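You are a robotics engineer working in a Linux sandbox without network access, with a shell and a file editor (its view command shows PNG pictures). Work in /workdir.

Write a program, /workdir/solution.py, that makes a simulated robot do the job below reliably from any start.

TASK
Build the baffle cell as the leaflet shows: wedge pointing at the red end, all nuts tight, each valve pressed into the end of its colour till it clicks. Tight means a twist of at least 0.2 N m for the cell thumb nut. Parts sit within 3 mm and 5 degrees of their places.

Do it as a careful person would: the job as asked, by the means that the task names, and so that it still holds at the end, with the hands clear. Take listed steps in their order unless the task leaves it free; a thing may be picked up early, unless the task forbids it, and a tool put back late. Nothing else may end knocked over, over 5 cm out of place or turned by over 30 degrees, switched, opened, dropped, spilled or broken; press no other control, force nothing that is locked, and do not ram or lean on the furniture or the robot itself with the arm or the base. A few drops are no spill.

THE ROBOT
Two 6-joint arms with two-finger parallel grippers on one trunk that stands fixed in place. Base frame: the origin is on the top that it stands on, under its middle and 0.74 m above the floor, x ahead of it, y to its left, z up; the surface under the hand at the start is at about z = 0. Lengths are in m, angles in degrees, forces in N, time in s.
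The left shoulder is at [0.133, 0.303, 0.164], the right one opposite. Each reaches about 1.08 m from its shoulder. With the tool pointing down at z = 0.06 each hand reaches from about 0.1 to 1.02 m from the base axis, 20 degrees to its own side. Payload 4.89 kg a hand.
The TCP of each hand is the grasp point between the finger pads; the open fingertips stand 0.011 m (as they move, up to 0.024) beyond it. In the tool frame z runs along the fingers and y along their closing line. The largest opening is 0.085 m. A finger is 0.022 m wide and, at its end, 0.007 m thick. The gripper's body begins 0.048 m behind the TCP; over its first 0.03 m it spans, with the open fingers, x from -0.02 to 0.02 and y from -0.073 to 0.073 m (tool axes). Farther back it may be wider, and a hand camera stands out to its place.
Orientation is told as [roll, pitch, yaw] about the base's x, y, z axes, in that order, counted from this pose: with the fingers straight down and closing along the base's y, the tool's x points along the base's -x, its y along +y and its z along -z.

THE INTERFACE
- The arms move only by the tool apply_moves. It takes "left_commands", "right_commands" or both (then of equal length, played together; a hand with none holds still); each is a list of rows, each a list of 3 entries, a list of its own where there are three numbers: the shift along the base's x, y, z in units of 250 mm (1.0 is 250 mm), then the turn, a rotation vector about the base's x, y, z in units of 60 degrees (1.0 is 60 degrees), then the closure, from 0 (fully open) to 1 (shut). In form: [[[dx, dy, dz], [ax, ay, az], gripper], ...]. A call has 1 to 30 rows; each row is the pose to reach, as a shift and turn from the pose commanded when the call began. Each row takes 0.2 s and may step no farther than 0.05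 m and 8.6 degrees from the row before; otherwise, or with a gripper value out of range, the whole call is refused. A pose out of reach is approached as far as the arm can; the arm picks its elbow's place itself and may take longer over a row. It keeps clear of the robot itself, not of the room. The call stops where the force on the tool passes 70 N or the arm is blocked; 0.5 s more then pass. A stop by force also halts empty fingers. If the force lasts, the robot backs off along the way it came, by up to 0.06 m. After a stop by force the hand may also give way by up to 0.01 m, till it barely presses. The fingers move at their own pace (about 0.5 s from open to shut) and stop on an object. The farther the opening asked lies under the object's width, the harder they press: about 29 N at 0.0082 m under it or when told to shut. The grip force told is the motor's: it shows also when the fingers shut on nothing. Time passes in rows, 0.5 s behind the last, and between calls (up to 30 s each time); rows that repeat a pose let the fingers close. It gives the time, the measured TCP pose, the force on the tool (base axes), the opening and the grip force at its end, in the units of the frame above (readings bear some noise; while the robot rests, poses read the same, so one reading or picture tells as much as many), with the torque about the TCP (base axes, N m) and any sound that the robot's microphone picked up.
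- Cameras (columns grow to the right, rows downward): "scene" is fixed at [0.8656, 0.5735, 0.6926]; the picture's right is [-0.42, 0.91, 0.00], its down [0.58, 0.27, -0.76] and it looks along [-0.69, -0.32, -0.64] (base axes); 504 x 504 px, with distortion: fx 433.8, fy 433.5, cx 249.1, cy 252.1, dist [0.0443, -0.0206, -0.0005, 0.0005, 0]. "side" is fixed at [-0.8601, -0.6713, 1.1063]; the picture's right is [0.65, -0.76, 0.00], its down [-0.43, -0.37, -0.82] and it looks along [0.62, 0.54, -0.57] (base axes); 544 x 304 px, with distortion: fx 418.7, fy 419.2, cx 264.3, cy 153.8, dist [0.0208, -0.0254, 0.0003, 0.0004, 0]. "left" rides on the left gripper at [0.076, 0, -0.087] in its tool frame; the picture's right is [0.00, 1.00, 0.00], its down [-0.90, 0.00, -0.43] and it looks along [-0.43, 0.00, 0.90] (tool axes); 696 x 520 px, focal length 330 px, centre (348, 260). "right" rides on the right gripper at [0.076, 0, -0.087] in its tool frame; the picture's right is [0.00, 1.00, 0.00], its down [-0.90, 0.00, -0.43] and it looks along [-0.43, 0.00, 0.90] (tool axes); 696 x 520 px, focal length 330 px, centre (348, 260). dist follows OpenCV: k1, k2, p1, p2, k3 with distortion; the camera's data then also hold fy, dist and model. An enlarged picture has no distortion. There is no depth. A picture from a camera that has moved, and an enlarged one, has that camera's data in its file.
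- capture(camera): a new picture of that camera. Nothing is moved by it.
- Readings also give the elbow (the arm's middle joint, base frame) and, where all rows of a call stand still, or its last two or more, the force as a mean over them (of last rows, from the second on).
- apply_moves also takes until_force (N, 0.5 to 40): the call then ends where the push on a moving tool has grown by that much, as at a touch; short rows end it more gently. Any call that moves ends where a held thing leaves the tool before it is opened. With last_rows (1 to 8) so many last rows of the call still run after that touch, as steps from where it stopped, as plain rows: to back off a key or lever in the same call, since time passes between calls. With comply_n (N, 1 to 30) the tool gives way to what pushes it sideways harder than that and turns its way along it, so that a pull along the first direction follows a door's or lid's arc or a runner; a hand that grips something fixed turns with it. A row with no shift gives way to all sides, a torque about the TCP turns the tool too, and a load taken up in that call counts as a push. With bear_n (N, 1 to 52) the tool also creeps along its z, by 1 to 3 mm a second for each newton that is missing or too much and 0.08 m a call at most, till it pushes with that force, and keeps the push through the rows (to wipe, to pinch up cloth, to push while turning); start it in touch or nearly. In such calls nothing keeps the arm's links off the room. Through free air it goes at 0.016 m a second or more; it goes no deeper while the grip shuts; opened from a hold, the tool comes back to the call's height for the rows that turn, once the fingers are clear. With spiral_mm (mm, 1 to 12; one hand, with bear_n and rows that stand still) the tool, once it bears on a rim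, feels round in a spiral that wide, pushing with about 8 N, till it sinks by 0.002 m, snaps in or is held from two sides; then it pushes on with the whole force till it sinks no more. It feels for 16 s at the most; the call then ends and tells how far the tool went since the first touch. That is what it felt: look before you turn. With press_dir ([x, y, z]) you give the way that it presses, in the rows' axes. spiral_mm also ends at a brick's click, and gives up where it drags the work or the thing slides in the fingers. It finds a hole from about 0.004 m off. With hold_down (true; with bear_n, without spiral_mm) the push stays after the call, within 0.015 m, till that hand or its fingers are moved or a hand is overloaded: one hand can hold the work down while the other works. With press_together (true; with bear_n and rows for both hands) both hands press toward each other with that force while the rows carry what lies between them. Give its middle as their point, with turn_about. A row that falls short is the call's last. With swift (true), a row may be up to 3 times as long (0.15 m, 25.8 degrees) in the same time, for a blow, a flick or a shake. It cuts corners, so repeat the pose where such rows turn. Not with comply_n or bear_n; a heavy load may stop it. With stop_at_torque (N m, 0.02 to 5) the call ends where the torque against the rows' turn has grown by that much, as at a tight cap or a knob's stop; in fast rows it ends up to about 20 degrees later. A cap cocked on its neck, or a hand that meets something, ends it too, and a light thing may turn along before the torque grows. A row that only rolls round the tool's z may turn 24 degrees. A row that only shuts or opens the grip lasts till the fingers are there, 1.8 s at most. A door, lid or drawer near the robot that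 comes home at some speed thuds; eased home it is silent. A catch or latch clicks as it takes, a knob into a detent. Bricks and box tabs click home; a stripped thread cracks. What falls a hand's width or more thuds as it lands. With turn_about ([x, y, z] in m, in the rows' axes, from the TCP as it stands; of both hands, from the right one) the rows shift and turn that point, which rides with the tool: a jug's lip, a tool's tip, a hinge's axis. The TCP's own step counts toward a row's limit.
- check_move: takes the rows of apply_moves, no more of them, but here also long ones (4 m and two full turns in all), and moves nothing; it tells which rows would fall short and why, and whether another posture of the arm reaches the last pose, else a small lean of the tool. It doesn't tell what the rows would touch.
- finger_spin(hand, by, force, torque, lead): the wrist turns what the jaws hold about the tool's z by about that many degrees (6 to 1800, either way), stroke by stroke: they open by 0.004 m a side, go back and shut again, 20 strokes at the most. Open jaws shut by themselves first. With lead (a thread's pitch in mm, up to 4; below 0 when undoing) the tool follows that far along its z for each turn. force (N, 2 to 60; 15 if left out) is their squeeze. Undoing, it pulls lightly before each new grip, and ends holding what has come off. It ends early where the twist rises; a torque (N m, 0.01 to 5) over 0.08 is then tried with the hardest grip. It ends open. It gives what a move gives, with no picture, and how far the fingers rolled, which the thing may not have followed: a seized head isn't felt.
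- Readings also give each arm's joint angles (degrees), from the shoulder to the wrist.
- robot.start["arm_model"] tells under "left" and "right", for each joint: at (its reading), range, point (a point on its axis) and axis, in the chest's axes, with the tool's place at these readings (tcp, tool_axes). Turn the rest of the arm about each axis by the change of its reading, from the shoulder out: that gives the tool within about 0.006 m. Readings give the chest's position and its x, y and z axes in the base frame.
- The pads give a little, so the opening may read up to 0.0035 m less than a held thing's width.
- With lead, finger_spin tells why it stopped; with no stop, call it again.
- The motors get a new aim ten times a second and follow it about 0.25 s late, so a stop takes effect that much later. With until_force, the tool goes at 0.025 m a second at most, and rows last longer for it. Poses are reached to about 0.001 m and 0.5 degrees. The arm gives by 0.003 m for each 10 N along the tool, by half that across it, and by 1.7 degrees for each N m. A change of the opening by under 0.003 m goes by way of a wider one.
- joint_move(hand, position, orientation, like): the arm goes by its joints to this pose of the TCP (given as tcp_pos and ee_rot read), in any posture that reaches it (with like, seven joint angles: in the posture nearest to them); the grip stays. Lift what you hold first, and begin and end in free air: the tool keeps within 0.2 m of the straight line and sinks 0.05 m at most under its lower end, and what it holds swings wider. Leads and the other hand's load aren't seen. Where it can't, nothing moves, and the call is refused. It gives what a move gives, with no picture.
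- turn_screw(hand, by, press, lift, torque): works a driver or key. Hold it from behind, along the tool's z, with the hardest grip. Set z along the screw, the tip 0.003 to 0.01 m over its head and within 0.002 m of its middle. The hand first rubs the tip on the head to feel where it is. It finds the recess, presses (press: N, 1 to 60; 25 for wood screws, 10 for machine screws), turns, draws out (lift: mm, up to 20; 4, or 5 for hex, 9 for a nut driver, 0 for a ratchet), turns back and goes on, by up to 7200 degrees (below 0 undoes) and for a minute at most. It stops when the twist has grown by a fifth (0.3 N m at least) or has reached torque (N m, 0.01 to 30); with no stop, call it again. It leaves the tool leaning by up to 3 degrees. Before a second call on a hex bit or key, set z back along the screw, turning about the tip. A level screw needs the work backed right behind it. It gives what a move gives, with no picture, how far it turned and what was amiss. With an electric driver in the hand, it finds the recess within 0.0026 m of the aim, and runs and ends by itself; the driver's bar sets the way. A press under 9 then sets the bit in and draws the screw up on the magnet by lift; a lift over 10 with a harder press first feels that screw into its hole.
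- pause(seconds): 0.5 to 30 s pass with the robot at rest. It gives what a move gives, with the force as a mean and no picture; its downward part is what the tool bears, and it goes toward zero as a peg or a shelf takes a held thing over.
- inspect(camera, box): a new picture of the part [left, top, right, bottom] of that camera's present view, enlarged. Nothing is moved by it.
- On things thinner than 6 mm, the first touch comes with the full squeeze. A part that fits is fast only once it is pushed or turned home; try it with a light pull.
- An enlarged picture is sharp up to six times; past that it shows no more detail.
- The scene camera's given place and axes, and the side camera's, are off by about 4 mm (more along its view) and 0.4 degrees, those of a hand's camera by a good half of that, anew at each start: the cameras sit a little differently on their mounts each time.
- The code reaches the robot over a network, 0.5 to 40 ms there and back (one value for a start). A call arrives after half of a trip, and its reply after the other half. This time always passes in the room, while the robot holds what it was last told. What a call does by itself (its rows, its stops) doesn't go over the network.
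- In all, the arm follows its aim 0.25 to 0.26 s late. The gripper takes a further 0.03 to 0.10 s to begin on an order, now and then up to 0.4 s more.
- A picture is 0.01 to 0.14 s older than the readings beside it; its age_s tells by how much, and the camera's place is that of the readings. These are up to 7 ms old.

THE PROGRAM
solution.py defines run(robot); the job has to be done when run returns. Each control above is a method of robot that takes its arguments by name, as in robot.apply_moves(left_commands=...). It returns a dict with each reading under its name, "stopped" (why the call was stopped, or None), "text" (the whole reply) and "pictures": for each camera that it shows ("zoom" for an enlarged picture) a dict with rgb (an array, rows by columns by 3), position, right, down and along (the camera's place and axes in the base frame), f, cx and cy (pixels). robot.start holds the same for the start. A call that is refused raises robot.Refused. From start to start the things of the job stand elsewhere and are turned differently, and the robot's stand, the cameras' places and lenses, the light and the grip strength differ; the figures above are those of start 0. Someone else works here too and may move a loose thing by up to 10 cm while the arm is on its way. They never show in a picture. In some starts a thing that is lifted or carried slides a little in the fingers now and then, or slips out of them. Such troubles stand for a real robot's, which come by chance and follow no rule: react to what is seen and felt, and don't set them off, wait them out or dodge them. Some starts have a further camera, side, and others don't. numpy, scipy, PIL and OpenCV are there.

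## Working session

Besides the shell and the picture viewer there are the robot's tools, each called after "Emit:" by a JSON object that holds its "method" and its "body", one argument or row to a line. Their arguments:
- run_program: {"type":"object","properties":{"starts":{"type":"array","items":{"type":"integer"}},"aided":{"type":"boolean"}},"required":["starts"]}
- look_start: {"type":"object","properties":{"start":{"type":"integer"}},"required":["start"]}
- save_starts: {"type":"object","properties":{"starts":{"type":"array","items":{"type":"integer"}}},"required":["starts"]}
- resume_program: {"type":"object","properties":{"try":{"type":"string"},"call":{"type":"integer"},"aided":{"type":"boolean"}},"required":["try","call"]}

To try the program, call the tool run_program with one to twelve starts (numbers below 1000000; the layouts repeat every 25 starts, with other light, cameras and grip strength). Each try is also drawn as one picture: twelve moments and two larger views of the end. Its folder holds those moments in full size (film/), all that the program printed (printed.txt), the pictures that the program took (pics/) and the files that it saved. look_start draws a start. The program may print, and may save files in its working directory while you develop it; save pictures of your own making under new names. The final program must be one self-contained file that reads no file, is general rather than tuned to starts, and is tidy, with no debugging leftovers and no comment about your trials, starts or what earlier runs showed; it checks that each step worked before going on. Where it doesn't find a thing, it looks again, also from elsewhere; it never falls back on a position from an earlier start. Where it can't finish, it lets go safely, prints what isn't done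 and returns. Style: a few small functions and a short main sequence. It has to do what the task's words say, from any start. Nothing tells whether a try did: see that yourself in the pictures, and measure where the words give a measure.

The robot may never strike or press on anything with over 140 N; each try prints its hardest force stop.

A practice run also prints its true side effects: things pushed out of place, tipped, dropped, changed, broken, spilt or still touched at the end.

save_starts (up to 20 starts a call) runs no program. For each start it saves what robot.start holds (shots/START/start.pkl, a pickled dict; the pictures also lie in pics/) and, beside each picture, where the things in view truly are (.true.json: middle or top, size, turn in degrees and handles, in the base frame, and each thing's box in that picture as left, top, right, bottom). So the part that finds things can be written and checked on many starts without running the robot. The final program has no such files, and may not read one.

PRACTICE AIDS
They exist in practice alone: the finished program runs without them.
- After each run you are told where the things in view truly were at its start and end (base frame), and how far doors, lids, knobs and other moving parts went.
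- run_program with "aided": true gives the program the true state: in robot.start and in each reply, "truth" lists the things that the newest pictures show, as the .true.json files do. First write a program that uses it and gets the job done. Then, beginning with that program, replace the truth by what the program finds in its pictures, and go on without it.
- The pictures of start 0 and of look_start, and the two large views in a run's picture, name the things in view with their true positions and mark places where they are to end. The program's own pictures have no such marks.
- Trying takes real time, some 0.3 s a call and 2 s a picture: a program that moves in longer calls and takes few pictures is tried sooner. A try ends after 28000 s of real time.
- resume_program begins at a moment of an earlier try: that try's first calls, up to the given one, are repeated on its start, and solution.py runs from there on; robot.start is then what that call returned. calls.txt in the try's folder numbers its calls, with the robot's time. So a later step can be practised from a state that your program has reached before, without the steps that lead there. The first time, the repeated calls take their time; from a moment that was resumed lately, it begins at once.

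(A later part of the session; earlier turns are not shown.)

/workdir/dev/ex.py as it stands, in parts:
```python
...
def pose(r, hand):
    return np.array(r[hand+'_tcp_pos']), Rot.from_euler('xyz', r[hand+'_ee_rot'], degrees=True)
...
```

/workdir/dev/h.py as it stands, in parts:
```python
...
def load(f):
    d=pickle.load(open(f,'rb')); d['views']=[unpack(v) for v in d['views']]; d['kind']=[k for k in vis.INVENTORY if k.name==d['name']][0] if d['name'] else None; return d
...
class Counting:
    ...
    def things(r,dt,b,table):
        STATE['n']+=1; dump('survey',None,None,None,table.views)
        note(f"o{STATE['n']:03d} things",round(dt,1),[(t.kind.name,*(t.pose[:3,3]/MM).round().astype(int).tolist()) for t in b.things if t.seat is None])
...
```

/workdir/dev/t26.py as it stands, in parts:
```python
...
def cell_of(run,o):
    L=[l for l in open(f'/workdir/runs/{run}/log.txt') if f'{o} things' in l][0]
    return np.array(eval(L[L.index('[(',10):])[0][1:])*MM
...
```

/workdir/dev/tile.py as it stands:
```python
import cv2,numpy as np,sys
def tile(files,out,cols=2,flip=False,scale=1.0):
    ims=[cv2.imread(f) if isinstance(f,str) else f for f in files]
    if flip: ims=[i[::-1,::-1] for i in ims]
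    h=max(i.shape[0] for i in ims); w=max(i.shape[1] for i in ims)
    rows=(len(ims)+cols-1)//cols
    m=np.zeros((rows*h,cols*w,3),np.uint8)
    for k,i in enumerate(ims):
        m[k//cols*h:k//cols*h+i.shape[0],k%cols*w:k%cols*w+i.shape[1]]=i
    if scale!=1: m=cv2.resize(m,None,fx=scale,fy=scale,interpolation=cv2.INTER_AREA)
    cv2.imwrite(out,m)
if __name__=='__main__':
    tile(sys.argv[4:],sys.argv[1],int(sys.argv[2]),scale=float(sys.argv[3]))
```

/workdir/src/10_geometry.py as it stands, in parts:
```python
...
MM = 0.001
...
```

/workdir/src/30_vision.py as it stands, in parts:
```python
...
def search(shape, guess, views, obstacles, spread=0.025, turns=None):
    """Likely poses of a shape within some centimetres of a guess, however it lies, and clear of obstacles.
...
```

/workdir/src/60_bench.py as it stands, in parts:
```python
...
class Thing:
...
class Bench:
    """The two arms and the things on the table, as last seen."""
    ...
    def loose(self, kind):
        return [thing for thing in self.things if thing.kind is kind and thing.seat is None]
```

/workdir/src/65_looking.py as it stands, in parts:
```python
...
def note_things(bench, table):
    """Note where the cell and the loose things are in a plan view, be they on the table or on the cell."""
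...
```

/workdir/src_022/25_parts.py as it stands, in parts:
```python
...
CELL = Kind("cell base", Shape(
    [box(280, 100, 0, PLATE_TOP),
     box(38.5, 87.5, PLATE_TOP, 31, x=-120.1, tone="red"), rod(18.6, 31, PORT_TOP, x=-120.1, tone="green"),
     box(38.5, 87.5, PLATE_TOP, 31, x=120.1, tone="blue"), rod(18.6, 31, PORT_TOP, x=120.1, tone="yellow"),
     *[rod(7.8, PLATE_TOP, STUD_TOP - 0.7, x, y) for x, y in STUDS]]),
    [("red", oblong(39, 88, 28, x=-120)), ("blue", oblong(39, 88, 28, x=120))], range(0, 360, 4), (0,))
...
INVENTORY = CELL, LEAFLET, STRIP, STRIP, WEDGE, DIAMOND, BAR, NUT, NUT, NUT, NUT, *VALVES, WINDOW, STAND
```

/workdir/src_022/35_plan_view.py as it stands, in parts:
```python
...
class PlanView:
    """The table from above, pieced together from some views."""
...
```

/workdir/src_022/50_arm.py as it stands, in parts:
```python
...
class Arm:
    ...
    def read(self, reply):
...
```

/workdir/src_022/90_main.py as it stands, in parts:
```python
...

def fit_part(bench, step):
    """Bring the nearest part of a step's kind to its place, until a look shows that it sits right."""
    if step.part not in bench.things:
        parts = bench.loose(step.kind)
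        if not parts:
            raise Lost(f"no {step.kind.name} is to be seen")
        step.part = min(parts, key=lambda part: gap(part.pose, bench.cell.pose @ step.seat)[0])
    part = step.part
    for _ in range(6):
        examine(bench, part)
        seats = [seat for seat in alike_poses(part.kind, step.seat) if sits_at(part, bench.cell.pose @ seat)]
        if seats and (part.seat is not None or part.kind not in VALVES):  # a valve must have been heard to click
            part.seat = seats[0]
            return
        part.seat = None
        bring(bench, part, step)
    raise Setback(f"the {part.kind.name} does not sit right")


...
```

```bash
cd /workdir/dev && (F=0.25 P=r timeout 560 python3 t10.py baffle,nut,window '022*/o*' > /tmp/a.txt 2>&1 & F=0.3 P=s timeout 560 python3 t10.py strip '022*/o*' > /tmp/b.txt 2>&1; wait); cat /tmp/a.txt /tmp/b.txt; cd ../runs; for r in 020* 022* 023*; do echo "== $r: $(grep -c Setback $r/printed.txt) $(tail -1 $r/printed.txt | cut -c1-150)"; done
```

```text
0 022_154/o098 thumb nut was 0.5 4 28 now 0.8 [507. -57.   0.] 0 d 3.2 135
1 022_159/o006 wedge baffle was 0.94 -1 4 now 0.86 [ 109. -203.   -0.] 0 d 1.2 4
2 022_159/o020 wedge baffle was 0.95 12 0 now 0.87 [165.  56.  13.] 0 d 1.5 0
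3 022_163/o006 wedge baffle was 0.96 -1 4 now 0.85 [ 213. -304.   -0.] 0 d 1.5 5
4 022_163/o008 wedge baffle was 0.48 -1 94 now 0.96 [ 239. -404.    0.] 0 d 9.4 153
5 022_164/o062 window was 0.44 32 99 now 0.4 [489. 197.  21.] 30 d 7.4 138
6 022_164/o063 window was 0.37 29 99 now 0.35 [488. 197.  24.] 33 d 12.4 138
7 022_164/o076 window was 0.32 7 85 now 0.23 [336. 135.  13.] 4 d 22.8 140
8 022_164/o077 window was 0.43 11 89 now 0.4 [284. 129.  51.] 0 d 78.5 149
9 022_165/o045 diamond baffle was 0.91 11 0 now 0.69 [284. 114.  13.] 0 d 1.7 0
10 022_166/o020 diamond baffle was 0.8 -1 4 now 0.73 [162. -94.  -0.] 0 d 1.0 4
11 022_166/o033 diamond baffle was 0.94 12 0 now 0.77 [327. 106.  13.] 0 d 1.4 0
12 022_166/o054 bar baffle was 0.97 11 0 now 0.69 [354.  55.  13.] 0 d 1.8 0
13 022_166/o178 thumb nut was 0.64 14 86 now 0.65 [161. 102.  14.] 90 d 0.8 4
14 022_167/o051 diamond baffle was 0.99 11 0 now 0.76 [289.  85.  13.] 0 d 1.6 0
15 022_169/o014 wedge baffle was 0.49 14 124 now 0.38 [362. 137.   7.] 17 d 1.0 111
16 022_171/o027 diamond baffle was 0.8 0 5 now 0.88 [197.  79.   0.] 8 d 0.1 4
120 cases 2.2 s
0 022_154/o055 spacer strip was 0.66 13 5 now 0.73 [233.  34.  13.] 0 d 24.3 5
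1 022_159/o066 spacer strip was 0.83 22 177 now 0.74 [212.  17.  13.] 0 d 3.0 180
2 022_159/o074 spacer strip was 0.69 12 0 now 0.76 [213.  16.  13.] 0 d 1.6 0
3 022_162/o043 spacer strip was 0.81 23 178 now 0.73 [269.  77.  13.] 0 d 0.1 178
4 022_171/o064 spacer strip was 0.71 0 78 now 0.59 [575. 597.  -1.] 71 d 10.1 180
5 022_171/o066 spacer strip was 0.56 3 81 now 0.48 [586. 579.  -0.] 78 d 25.5 3
6 022_171/o068 spacer strip was 0.36 23 78 now 0.65 [598. 575.   9.] 77 d 18.1 14
7 022_171/o073 spacer strip was 0.47 -6 88 now 0.72 [590. 576.  20.] 96 d 26.6 176
36 cases 3.0 s
== 020_start125: 6 [868] Stopped: the diamond baffle could not be fitted. Not done: diamond baffle, bar baffle, spacer strip, spacer strip, window, thumb nut, thumb nut,
== 020_start126: 6 [2412] Stopped: the blue valve could not be fitted. Not done: blue valve.
== 020_start127: 6 [867] Stopped: the bar baffle could not be fitted. Not done: bar baffle, spacer strip, spacer strip, window, thumb nut, thumb nut, thumb nut, thumb nu
== 020_start128: 3 [2162] The baffle cell is built.
== 020_start130: 5 [2533] The baffle cell is built.
== 020_start131: 7 [2536] Stopped: the blue valve could not be fitted. Not done: blue valve.
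== 020_start132: 1 [1758] The baffle cell is built.
== 020_start133: 7 [1120] Stopped: the spacer strip could not be fitted. Not done: spacer strip, spacer strip, window, thumb nut, thumb nut, thumb nut, thumb nut, red va
== 020_start143: 7 [643] Stopped: the spacer strip could not be fitted. Not done: spacer strip, window, thumb nut, thumb nut, thumb nut, thumb nut, red valve, blue valve
== 020_start145: 2 [2084] The baffle cell is built.
== 020_start147: 0 [1738] The baffle cell is built.
== 020_start148: 7 [1142] Stopped: the spacer strip could not be fitted. Not done: spacer strip, window, thumb nut, thumb nut, thumb nut, thumb nut, red valve, blue valv
== 022_start154: 5 [1707] The baffle cell is built.
== 022_start159: 7 [1934] The baffle cell is built.
== 022_start160: 6 [334] Stopped: the bar baffle could not be fitted. Not done: bar baffle, spacer strip, spacer strip, window, thumb nut, thumb nut, thumb nut, thumb nu
== 022_start161: 4 [1385] The baffle cell is built.
== 022_start162: 6 [1824] The baffle cell is built.
== 022_start163: 6 [1757] The baffle cell is built.
== 022_start164: 7 [1246] Stopped: the window could not be fitted. Not done: window, thumb nut, thumb nut, thumb nut, thumb nut, red valve, blue valve.
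== 022_start165: 6 [835] Stopped: the diamond baffle could not be fitted. Not done: diamond baffle, bar baffle, spacer strip, spacer strip, window, thumb nut, thumb nut,
== 022_start166: 13 [2690] Stopped: the thumb nut could not be fitted. Not done: thumb nut, thumb nut, red valve, blue valve.
== 022_start167: 10 [1162] Stopped: the spacer strip could not be fitted. Not done: spacer strip, window, thumb nut, thumb nut, thumb nut, thumb nut, red valve, blue valv
== 022_start169: 12 [1300] Stopped: the spacer strip could not be fitted. Not done: spacer strip, window, thumb nut, thumb nut, thumb nut, thumb nut, red valve, blue valv
== 022_start171: 9 [1399] Stopped: the spacer strip could not be fitted. Not done: spacer strip, window, thumb nut, thumb nut, thumb nut, thumb nut, red valve, blue valv
== 023_start202: 3 The baffle cell is built.
```

```bash
cd /workdir && f=$(ls shots/0/pics/*scene*.true.json | head -1); python3 -c "
import json,sys
d=json.load(open('$f'))
for t in (d if isinstance(d,list) else d.get('things',d)): print({k:v for k,v in t.items() if k!='box'})
" | cut -c1-220; grep -h "sits" runs/022*/log.txt | grep baffle | grep True | awk '{print $4,$5,$7,$8,$9,$10,$11}' | head -30
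```

```text
{'name': 'baffle cell base', 'centre': [0.309, 0.298, 0.026], 'size': [0.28, 0.1, 0.051], 'yaw': -91.0, 'tilt': 0, 'foot_top_z': [0.0, 0.051]}
{'name': 'yellow wedge baffle', 'centre': [0.088, 0.097, 0.005], 'size': [0.029, 0.026, 0.01], 'yaw': 162.0, 'tilt': 0, 'foot_top_z': [0.0, 0.01]}
{'name': 'green diamond baffle', 'centre': [0.128, 0.189, 0.005], 'size': [0.036, 0.03, 0.01], 'yaw': 12.0, 'tilt': 0, 'foot_top_z': [0.0, 0.01]}
{'name': 'orange bar baffle', 'centre': [0.03, 0.122, 0.005], 'size': [0.018, 0.032, 0.01], 'yaw': 52.0, 'tilt': 0, 'foot_top_z': [0.0, 0.01]}
{'name': 'black spacer strip', 'centre': [0.194, 0.406, 0.005], 'size': [0.198, 0.022, 0.01], 'yaw': -97.0, 'tilt': 0, 'foot_top_z': [0.0, 0.01]}
{'name': 'black spacer strip', 'centre': [0.203, 0.574, 0.005], 'size': [0.198, 0.022, 0.01], 'yaw': 11.0, 'tilt': 0, 'foot_top_z': [0.0, 0.01]}
{'name': 'clear cell window', 'centre': [0.411, 0.589, 0.015], 'size': [0.198, 0.088, 0.03], 'yaw': -82.0, 'tilt': 0, 'foot_top_z': [0.0, 0.03]}
{'name': 'cell thumb nut', 'centre': [0.189, 0.165, 0.008], 'size': [0.027, 0.027, 0.015], 'yaw': -82.0, 'tilt': 0, 'foot_top_z': [0.0, 0.015]}
{'name': 'cell thumb nut', 'centre': [0.369, 0.124, 0.008], 'size': [0.027, 0.027, 0.015], 'yaw': -74.0, 'tilt': 0, 'foot_top_z': [0.0, 0.015]}
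{'name': 'cell thumb nut', 'centre': [0.182, -0.085, 0.008], 'size': [0.027, 0.027, 0.015], 'yaw': 137.0, 'tilt': 0, 'foot_top_z': [0.0, 0.015]}
{'name': 'cell thumb nut', 'centre': [0.25, 0.014, 0.008], 'size': [0.027, 0.027, 0.015], 'yaw': -106.0, 'tilt': 0, 'foot_top_z': [0.0, 0.015]}
{'name': 'red cell valve', 'centre': [0.419, 0.259, 0.029], 'size': [0.021, 0.031, 0.058], 'yaw': -87.0, 'tilt': 0, 'foot_top_z': [0.0, 0.058]}
{'name': 'blue cell valve', 'centre': [0.424, 0.404, 0.037], 'size': [0.021, 0.031, 0.058], 'yaw': -92.0, 'tilt': 0, 'foot_top_z': [0.008, 0.066]}
{'name': 'fitting stand', 'centre': [0.418, 0.374, 0.01], 'size': [0.11, 0.04, 0.02], 'yaw': -92.0, 'tilt': 0, 'foot_top_z': [0.0, 0.02]}
{'name': 'leaflet', 'centre': [0.601, 0.201, 0.133], 'size': [0.42, 0.193, 0.265], 'yaw': -95.0, 'tilt': 0, 'foot_top_z': [0.0, 0.265]}
{'name': 'baffle logbook', 'centre': [0.595, 0.68, 0.007], 'size': [0.15, 0.21, 0.014], 'yaw': -86.0, 'tilt': 0, 'foot_top_z': [0.0, 0.014]}
sits wedge True [-0.3 0.2 -0.4] [
sits diamond True [-0.2 0.3 -1. ]
sits bar True [ 0.2 0.5 -0.4]
sits wedge True [-0.5 -0.3 -1.4] [-0.
sits diamond True [ 0.3 -0.6 -1.2]
sits bar True [-0.4 -0.4 -1.1] [-0.
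sits wedge True [ 0.5 -0.3 0.2]
sits diamond True [ 0.5 -0.4 -0.1]
sits wedge True [ 0.2 -0.6 -0.7]
sits diamond True [ 0. -0.2 -0.2]
sits bar True [ 0.2 -0.1 -0.7]
sits wedge True [-0.2 -0.5 -1.2] [0.
sits diamond True [-0.3 -0.4 -0.7] [-0.
sits bar True [-0.1 -0.2 -0.5] [-0.
sits wedge True [ 0.1 -0.7 -0.6]
sits diamond True [ 0. -0.1 -0.7]
bar baffle [ 0.4 -0.1 -0.2] [-0.
sits wedge True [-0.5 0.6 -0.2] [
sits diamond True [ 0.7 0.2 -1.2]
sits bar True [-0.1 0.5 -0.4] [-0.
sits wedge True [ 0.6 -0.3 -0.6]
sits wedge True [-0.3 -0.6 0.2] [0.
sits diamond True [-0.1 0.3 -1.4] [
bar baffle [ 0.5 -0.2 -0.7] [
sits wedge True [-0. -0.1 -0.8] [
sits diamond True [ 0.9 0.4 -1.6]
sits bar True [ 0.3 0.1 -0.4]
sits wedge True [ 0.3 0.2 -0.2]
diamond baffle [ 0.6 0.3 -0.9] [
bar baffle [ 0.2 -0. -0.2] [
```

```bash
cd /workdir && grep -h Setback runs/020*/printed.txt runs/023*/printed.txt | sed 's/^\[[0-9]*\] //; s/\[.*\]//' | cut -c1-90 | sort | uniq -c | sort -rn | head -20; ls dev/t*.py | tr '\n' ' '; grep -l "note_things" dev/t*.py; cat dev/t14.py | head -40
```

```text
     12 Setback: no hand can get at the spacer strip.
      7 Setback: the diamond baffle is not where it was.
      6 Setback: the blue valve is not where it was.
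      6 Setback: no hand can get at the blue valve.
      5 Setback: there is no place to put the spacer strip down.
      5 Setback: the bar baffle is not where it was.
      3 Setback: the spacer strip does not go into its place.
      2 Setback: the spacer strip sits badly in the hand.
      2 Setback: the spacer strip is not where it was.
      2 Setback: the spacer strip is not in the hand.
      2 Setback: the right arm stopped in row 21 (right hand): the held thing left the tool; the c
      2 Setback: the fingers met something beside the spacer strip.
      1 Setback: the wedge baffle is not where it was.
      1 Setback: the thumb nut is not where it was.
      1 Setback: the right arm stopped in row 7 (right hand): the held thing left the tool; the co
      1 Setback: the right arm stopped in row 25 (right hand): the held thing left the tool; the c
      1 Setback: the right arm has no free way to .
      1 Setback: the left arm stopped in row 5 (left hand): the held thing left the tool; the comm
dev/t1.py dev/t10.py dev/t11.py dev/t12.py dev/t13.py dev/t14.py dev/t15.py dev/t16.py dev/t17.py dev/t18.py dev/t19.py dev/t2.py dev/t20.py dev/t21.py dev/t22.py dev/t23.py dev/t24.py dev/t25.py dev/t26.py dev/t27.py dev/t28.py dev/t29.py dev/t3.py dev/t4.py dev/t5.py dev/t6.py dev/t7.py dev/t8.py dev/t9.py dev/tile.py from h import *
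def bench_for(s):
    b=Bench(Fake(s%25)); T=true_things(layout(s)); b.things=T; b.cell=[t for t in T if t.kind is CELL][0]
    for a in b.arms: a.pose=a.parked
    return b
if __name__=='__main__':
  for s in range(25):
    b=bench_for(s); out=[]
    for t in b.things:
        if t.kind is not STRIP: continue
        r=''
        for arm in b.arms:
            best=[]
            for (x,a,w),lean in itertools.product(STRIP.grips+STRIP.end_grips,sum(LEANS,())):
                g=grip_pose(STRIP,x,a,w,lean); P=t.pose@g
                c=min(b.clearance(arm,moved(P,.004*UP),w*MM+PLAY,[t],alone=True),b.clearance(arm,drawn_back(P),w*MM+PLAY,[t],(STRIP.shape,inverse(g)),alone=True))
                if c>0.002: best.append((x,a,lean))
            r+=f" {arm.name[0]}{len(best)}/{sum((x,a) in [g[:2] for g in STRIP.grips] for x,a,l in best)}"
        out.append(f"{(t.pose[:2,3]*1000).round().astype(int)}{r}")
    print(s,(b.arms[0].foot*1000).round(),*out)
```

```bash
cd /workdir/dev && cat > t30.py <<'E'
"""scores of the plan view on survey dumps, against the states noted"""
from h import *
import vis,re,time
K={k.name:k for k in INVENTORY}
class B:
    place=Bench.place; loose=Bench.loose
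def bench_at(run,o):
    L=open(f'/workdir/runs/{run}/log.txt').read().split('\n'); i=[n for n,l in enumerate(L) if f'{o} things' in l][0]
    call=int(re.search(r'#(\d+)',L[i]).group(1)); S=[f for f in sorted(glob.glob(f'/workdir/runs/{run}/state*.pkl')) if int(f[-8:-4])<=call]
    b=B(); b.misses=[]; b.cell=Thing(CELL,None); b.things=[]
    step=[l for l in L[:i] if '=====' in l][-1].split(None,4)[-1].split('fit_part ')[-1].split('tighten ')[-1]
    if S:
        b.things=[Thing(K[n],p,s) for n,p,s in pickle.load(open(S[-1],'rb'))[0]]; b.cell=b.things[0]
    b.handled={t.kind for t in b.things if t.seat is not None}|{K[step]}
    return b,K[step],L[i+1:i+14]
find=PlanView.find; SC={}
def f(self,kind,height,trust=1):
    r=find(self,kind,height,trust); SC[id(r[1])]=(r[0],r[1]); return r
PlanView.find=f
if __name__=='__main__':
  for g in sys.argv[1:]:
    for p in sorted(glob.glob(f'/workdir/runs/{g}_survey.pkl')):
        run,o=p.split('/')[-2:]; o=o[:4]; b,kind,after=bench_at(run,o)
        first=not b.things
        if first and not os.environ.get('FIRST'): continue
        note_things(b,PlanView(load(p)['views']))
        ex=[l for l in after if 'examine '+kind.name in l][:1]
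        s=lambda t:f"{SC[id(t.pose)][0]:.2f}{(t.pose[:3,3]/MM).round().astype(int).tolist()}".replace(' ','')
        print(run[-3:],o,kind.name[:7],*[s(t) for t in b.loose(kind)],'|',ex and ex[0].split(kind.name)[1].split(']')[0][5:].replace('  ',' '),'| book',*[s(t) for t in b.loose(LOGBOOK)],flush=True)
E
(timeout 560 python3 t30.py '022_start16[0-5]/o*' > /tmp/a.txt 2>&1 & timeout 560 python3 t30.py '022_start16[679]/o*' '022_start171/o*' > /tmp/b.txt 2>&1; wait); cat /tmp/a.txt /tmp/b.txt | cut -c1-170
```

```text
161 o033 spacer  0.83[299,273,0] 0.32[245,-93,0] |  0.93 [242.4 -46.5 16.1 | book 0.25[593,375,0]
161 o054 window 0.40[383,309,0] |  1.0 [382.5 308.7 -0.  | book 0.25[593,375,0]
161 o069 thumb n 0.72[368,-309,0] 0.70[296,-279,0] 0.67[347,-246,0] 0.27[209,45,40] |  0.94 [216.3 36.7 46.5 | book 0.26[593,375,0]
162 o031 spacer  0.64[116,297,0] 0.46[284,114,0] |  0.89 [282.7 114.8 -0.  | book 0.31[560,429,0]
162 o047 spacer  0.69[116,297,0] 0.52[269,78,13] |  0.65 [268.8 77.7 12.5 | book 0.31[560,438,0]
162 o091 thumb n 0.69[347,-168,0] |  0.8 [ 345.2 -168.3  14.8 | book 0.32[560,429,0]
162 o110 red val 0.35[665,366,-40] |  0.21 [648. 408.4 -15.4 | book 0.32[560,429,0]
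162 o115 red val 0.27[188,114,-20] |  0.64 [148.4 140.2 39.3 | book 0.32[593,423,0]
162 o123 red val 0.68[281,189,-40] |  0.65 [232.7 192.6  6.5 | book 0.32[560,429,0]
163 o040 diamond 0.78[266,-132,0] |  0.82 [ 265.4 -131.8  -0.  | book 0.27[593,372,0]
163 o057 bar baf 0.37[152,-18,13] |  0.95 [154.4 -17.  14.9 | book 0.28[593,372,0]
163 o107 thumb n 0.57[320,-87,0] 0.45[353,-402,0] |  0.7 [318.6 -78.6 13.5 | book 0.28[593,372,0]
164 o038 spacer  0.54[248,336,0] |  0.96 [252. 332.4 16.1 | book 0.34[593,474,0]
164 o053 window 0.13[-76,102,0] |  0.24 [-73.2 106.9 20.9 | book 0.33[593,474,0]
164 o058 window 0.12[488,201,0] |  0.43 [498.2 203.3 31.5 | book 0.34[593,474,0]
164 o064 window 0.11[-34,-15,0] | [] | book 0.34[593,474,0]
164 o068 window 0.13[-76,102,0] |  0.31 [350. 140.3  6.6 | book 0.34[593,474,0]
164 o072 window 0.13[488,201,0] |  0.31 [350. 140.3  6.6 | book 0.34[593,474,0]
165 o017 diamond 0.47[284,114,13] |  0.9 [284.4 114.4 11.8 | book 0.35[563,453,0]
165 o023 diamond 0.50[284,114,13] |  0.9 [284.4 114.4 12.3 | book 0.34[563,453,0]
165 o029 diamond 0.48[284,114,13] |  0.88 [284.3 114.3 12.4 | book 0.35[563,453,0]
165 o035 diamond 0.47[284,114,13] |  0.88 [284.3 114.4 11.9 | book 0.35[563,453,0]
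165 o041 diamond 0.50[284,114,13] |  0.93 [284.3 114.5 11.3 | book 0.34[560,489,0]
166 o016 diamond 0.76[161,-96,0] |  0.87 [162.9 -95.  -0.9 | book 0.35[593,471,0]
166 o023 diamond 0.78[182,-69,0] |  0.73 [183. -67.2 -0.  | book 0.36[593,471,0]
166 o038 bar baf 0.42[353,54,13] |  0.98 [353.9 54.5 11.8 | book 0.35[593,471,0]
166 o044 bar baf 0.41[353,54,13] |  0.87 [354.  54.4 11.9 | book 0.36[593,471,0]
166 o050 bar baf 0.41[353,54,13] |  0.97 [353.9 54.5 11.2 | book 0.35[593,471,0]
166 o056 bar baf 0.42[353,54,13] |  0.85 [353.7 54.5 13.  | book 0.35[593,471,0]
166 o078 spacer  0.70[248,276,0] |  0.78 [253.7 276.2 10.3 | book 0.35[593,471,0]
166 o116 thumb n 0.67[449,-183,0] |  0.92 [ 447.9 -182.5  -0.  | book 0.36[593,471,0]
166 o133 thumb n 0.73[218,108,0] |  0.96 [217.6 107.6 -0.  | book 0.37[593,471,0]
166 o146 thumb n 0.72[371,306,0] |  0.98 [370.5 306.4 -0.  | book 0.37[593,471,0]
166 o163 thumb n 0.69[218,105,0] |  0.93 [218.2 106.3 -0.  | book 0.37[593,471,0]
166 o170 thumb n 0.71[167,63,0] |  0.81 [165.2 63.8 13.5 | book 0.37[593,471,0]
167 o017 diamond 0.55[389,84,0] |  0.73 [383.7 79.7 11.3 | book 0.36[563,405,0]
167 o025 diamond 0.55[389,78,0] |  0.71 [389.9 80.8 11.9 | book 0.35[560,438,0]
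167 o033 diamond 0.55[389,66,0] |  0.76 [384.3 62.6 10.9 | book 0.36[560,438,0]
167 o041 diamond 0.77[386,51,0] |  0.89 [384.6 52.1 -0.  | book 0.36[560,438,0]
167 o070 spacer  0.37[152,606,0] |  0.1 [148.5 602.6  6.7 | book 0.35[560,438,0]
169 o068 spacer  0.72[173,312,0] 0.67[155,564,0] | t 0.98 [171.1 311.1 -0.  | book 0.37[596,675,0]
171 o031 diamond 0.57[326,96,13] |  0.93 [325.9 96.2 12.1 | book 0.34[596,525,0]
171 o060 spacer  0.23[71,492,0] |  0.71 [584.7 596.5 -0.4 | book 0.34[596,525,0]
171 o069 spacer  0.28[62,354,0] |  0.47 [584.8 580.9 -6.2 | book 0.33[596,504,0]
171 o074 spacer  0.27[77,495,0] |  0.7 [586. 576.3 -0.2 | book 0.33[563,519,0]
171 o078 spacer  0.22[71,492,0] |  0.7 [586. 576.3 -0.2 | book 0.34[596,504,0]
171 o084 spacer  0.24[59,504,0] |  0.72 [586.2 575.9  0.7 | book 0.33[563,519,0]
```

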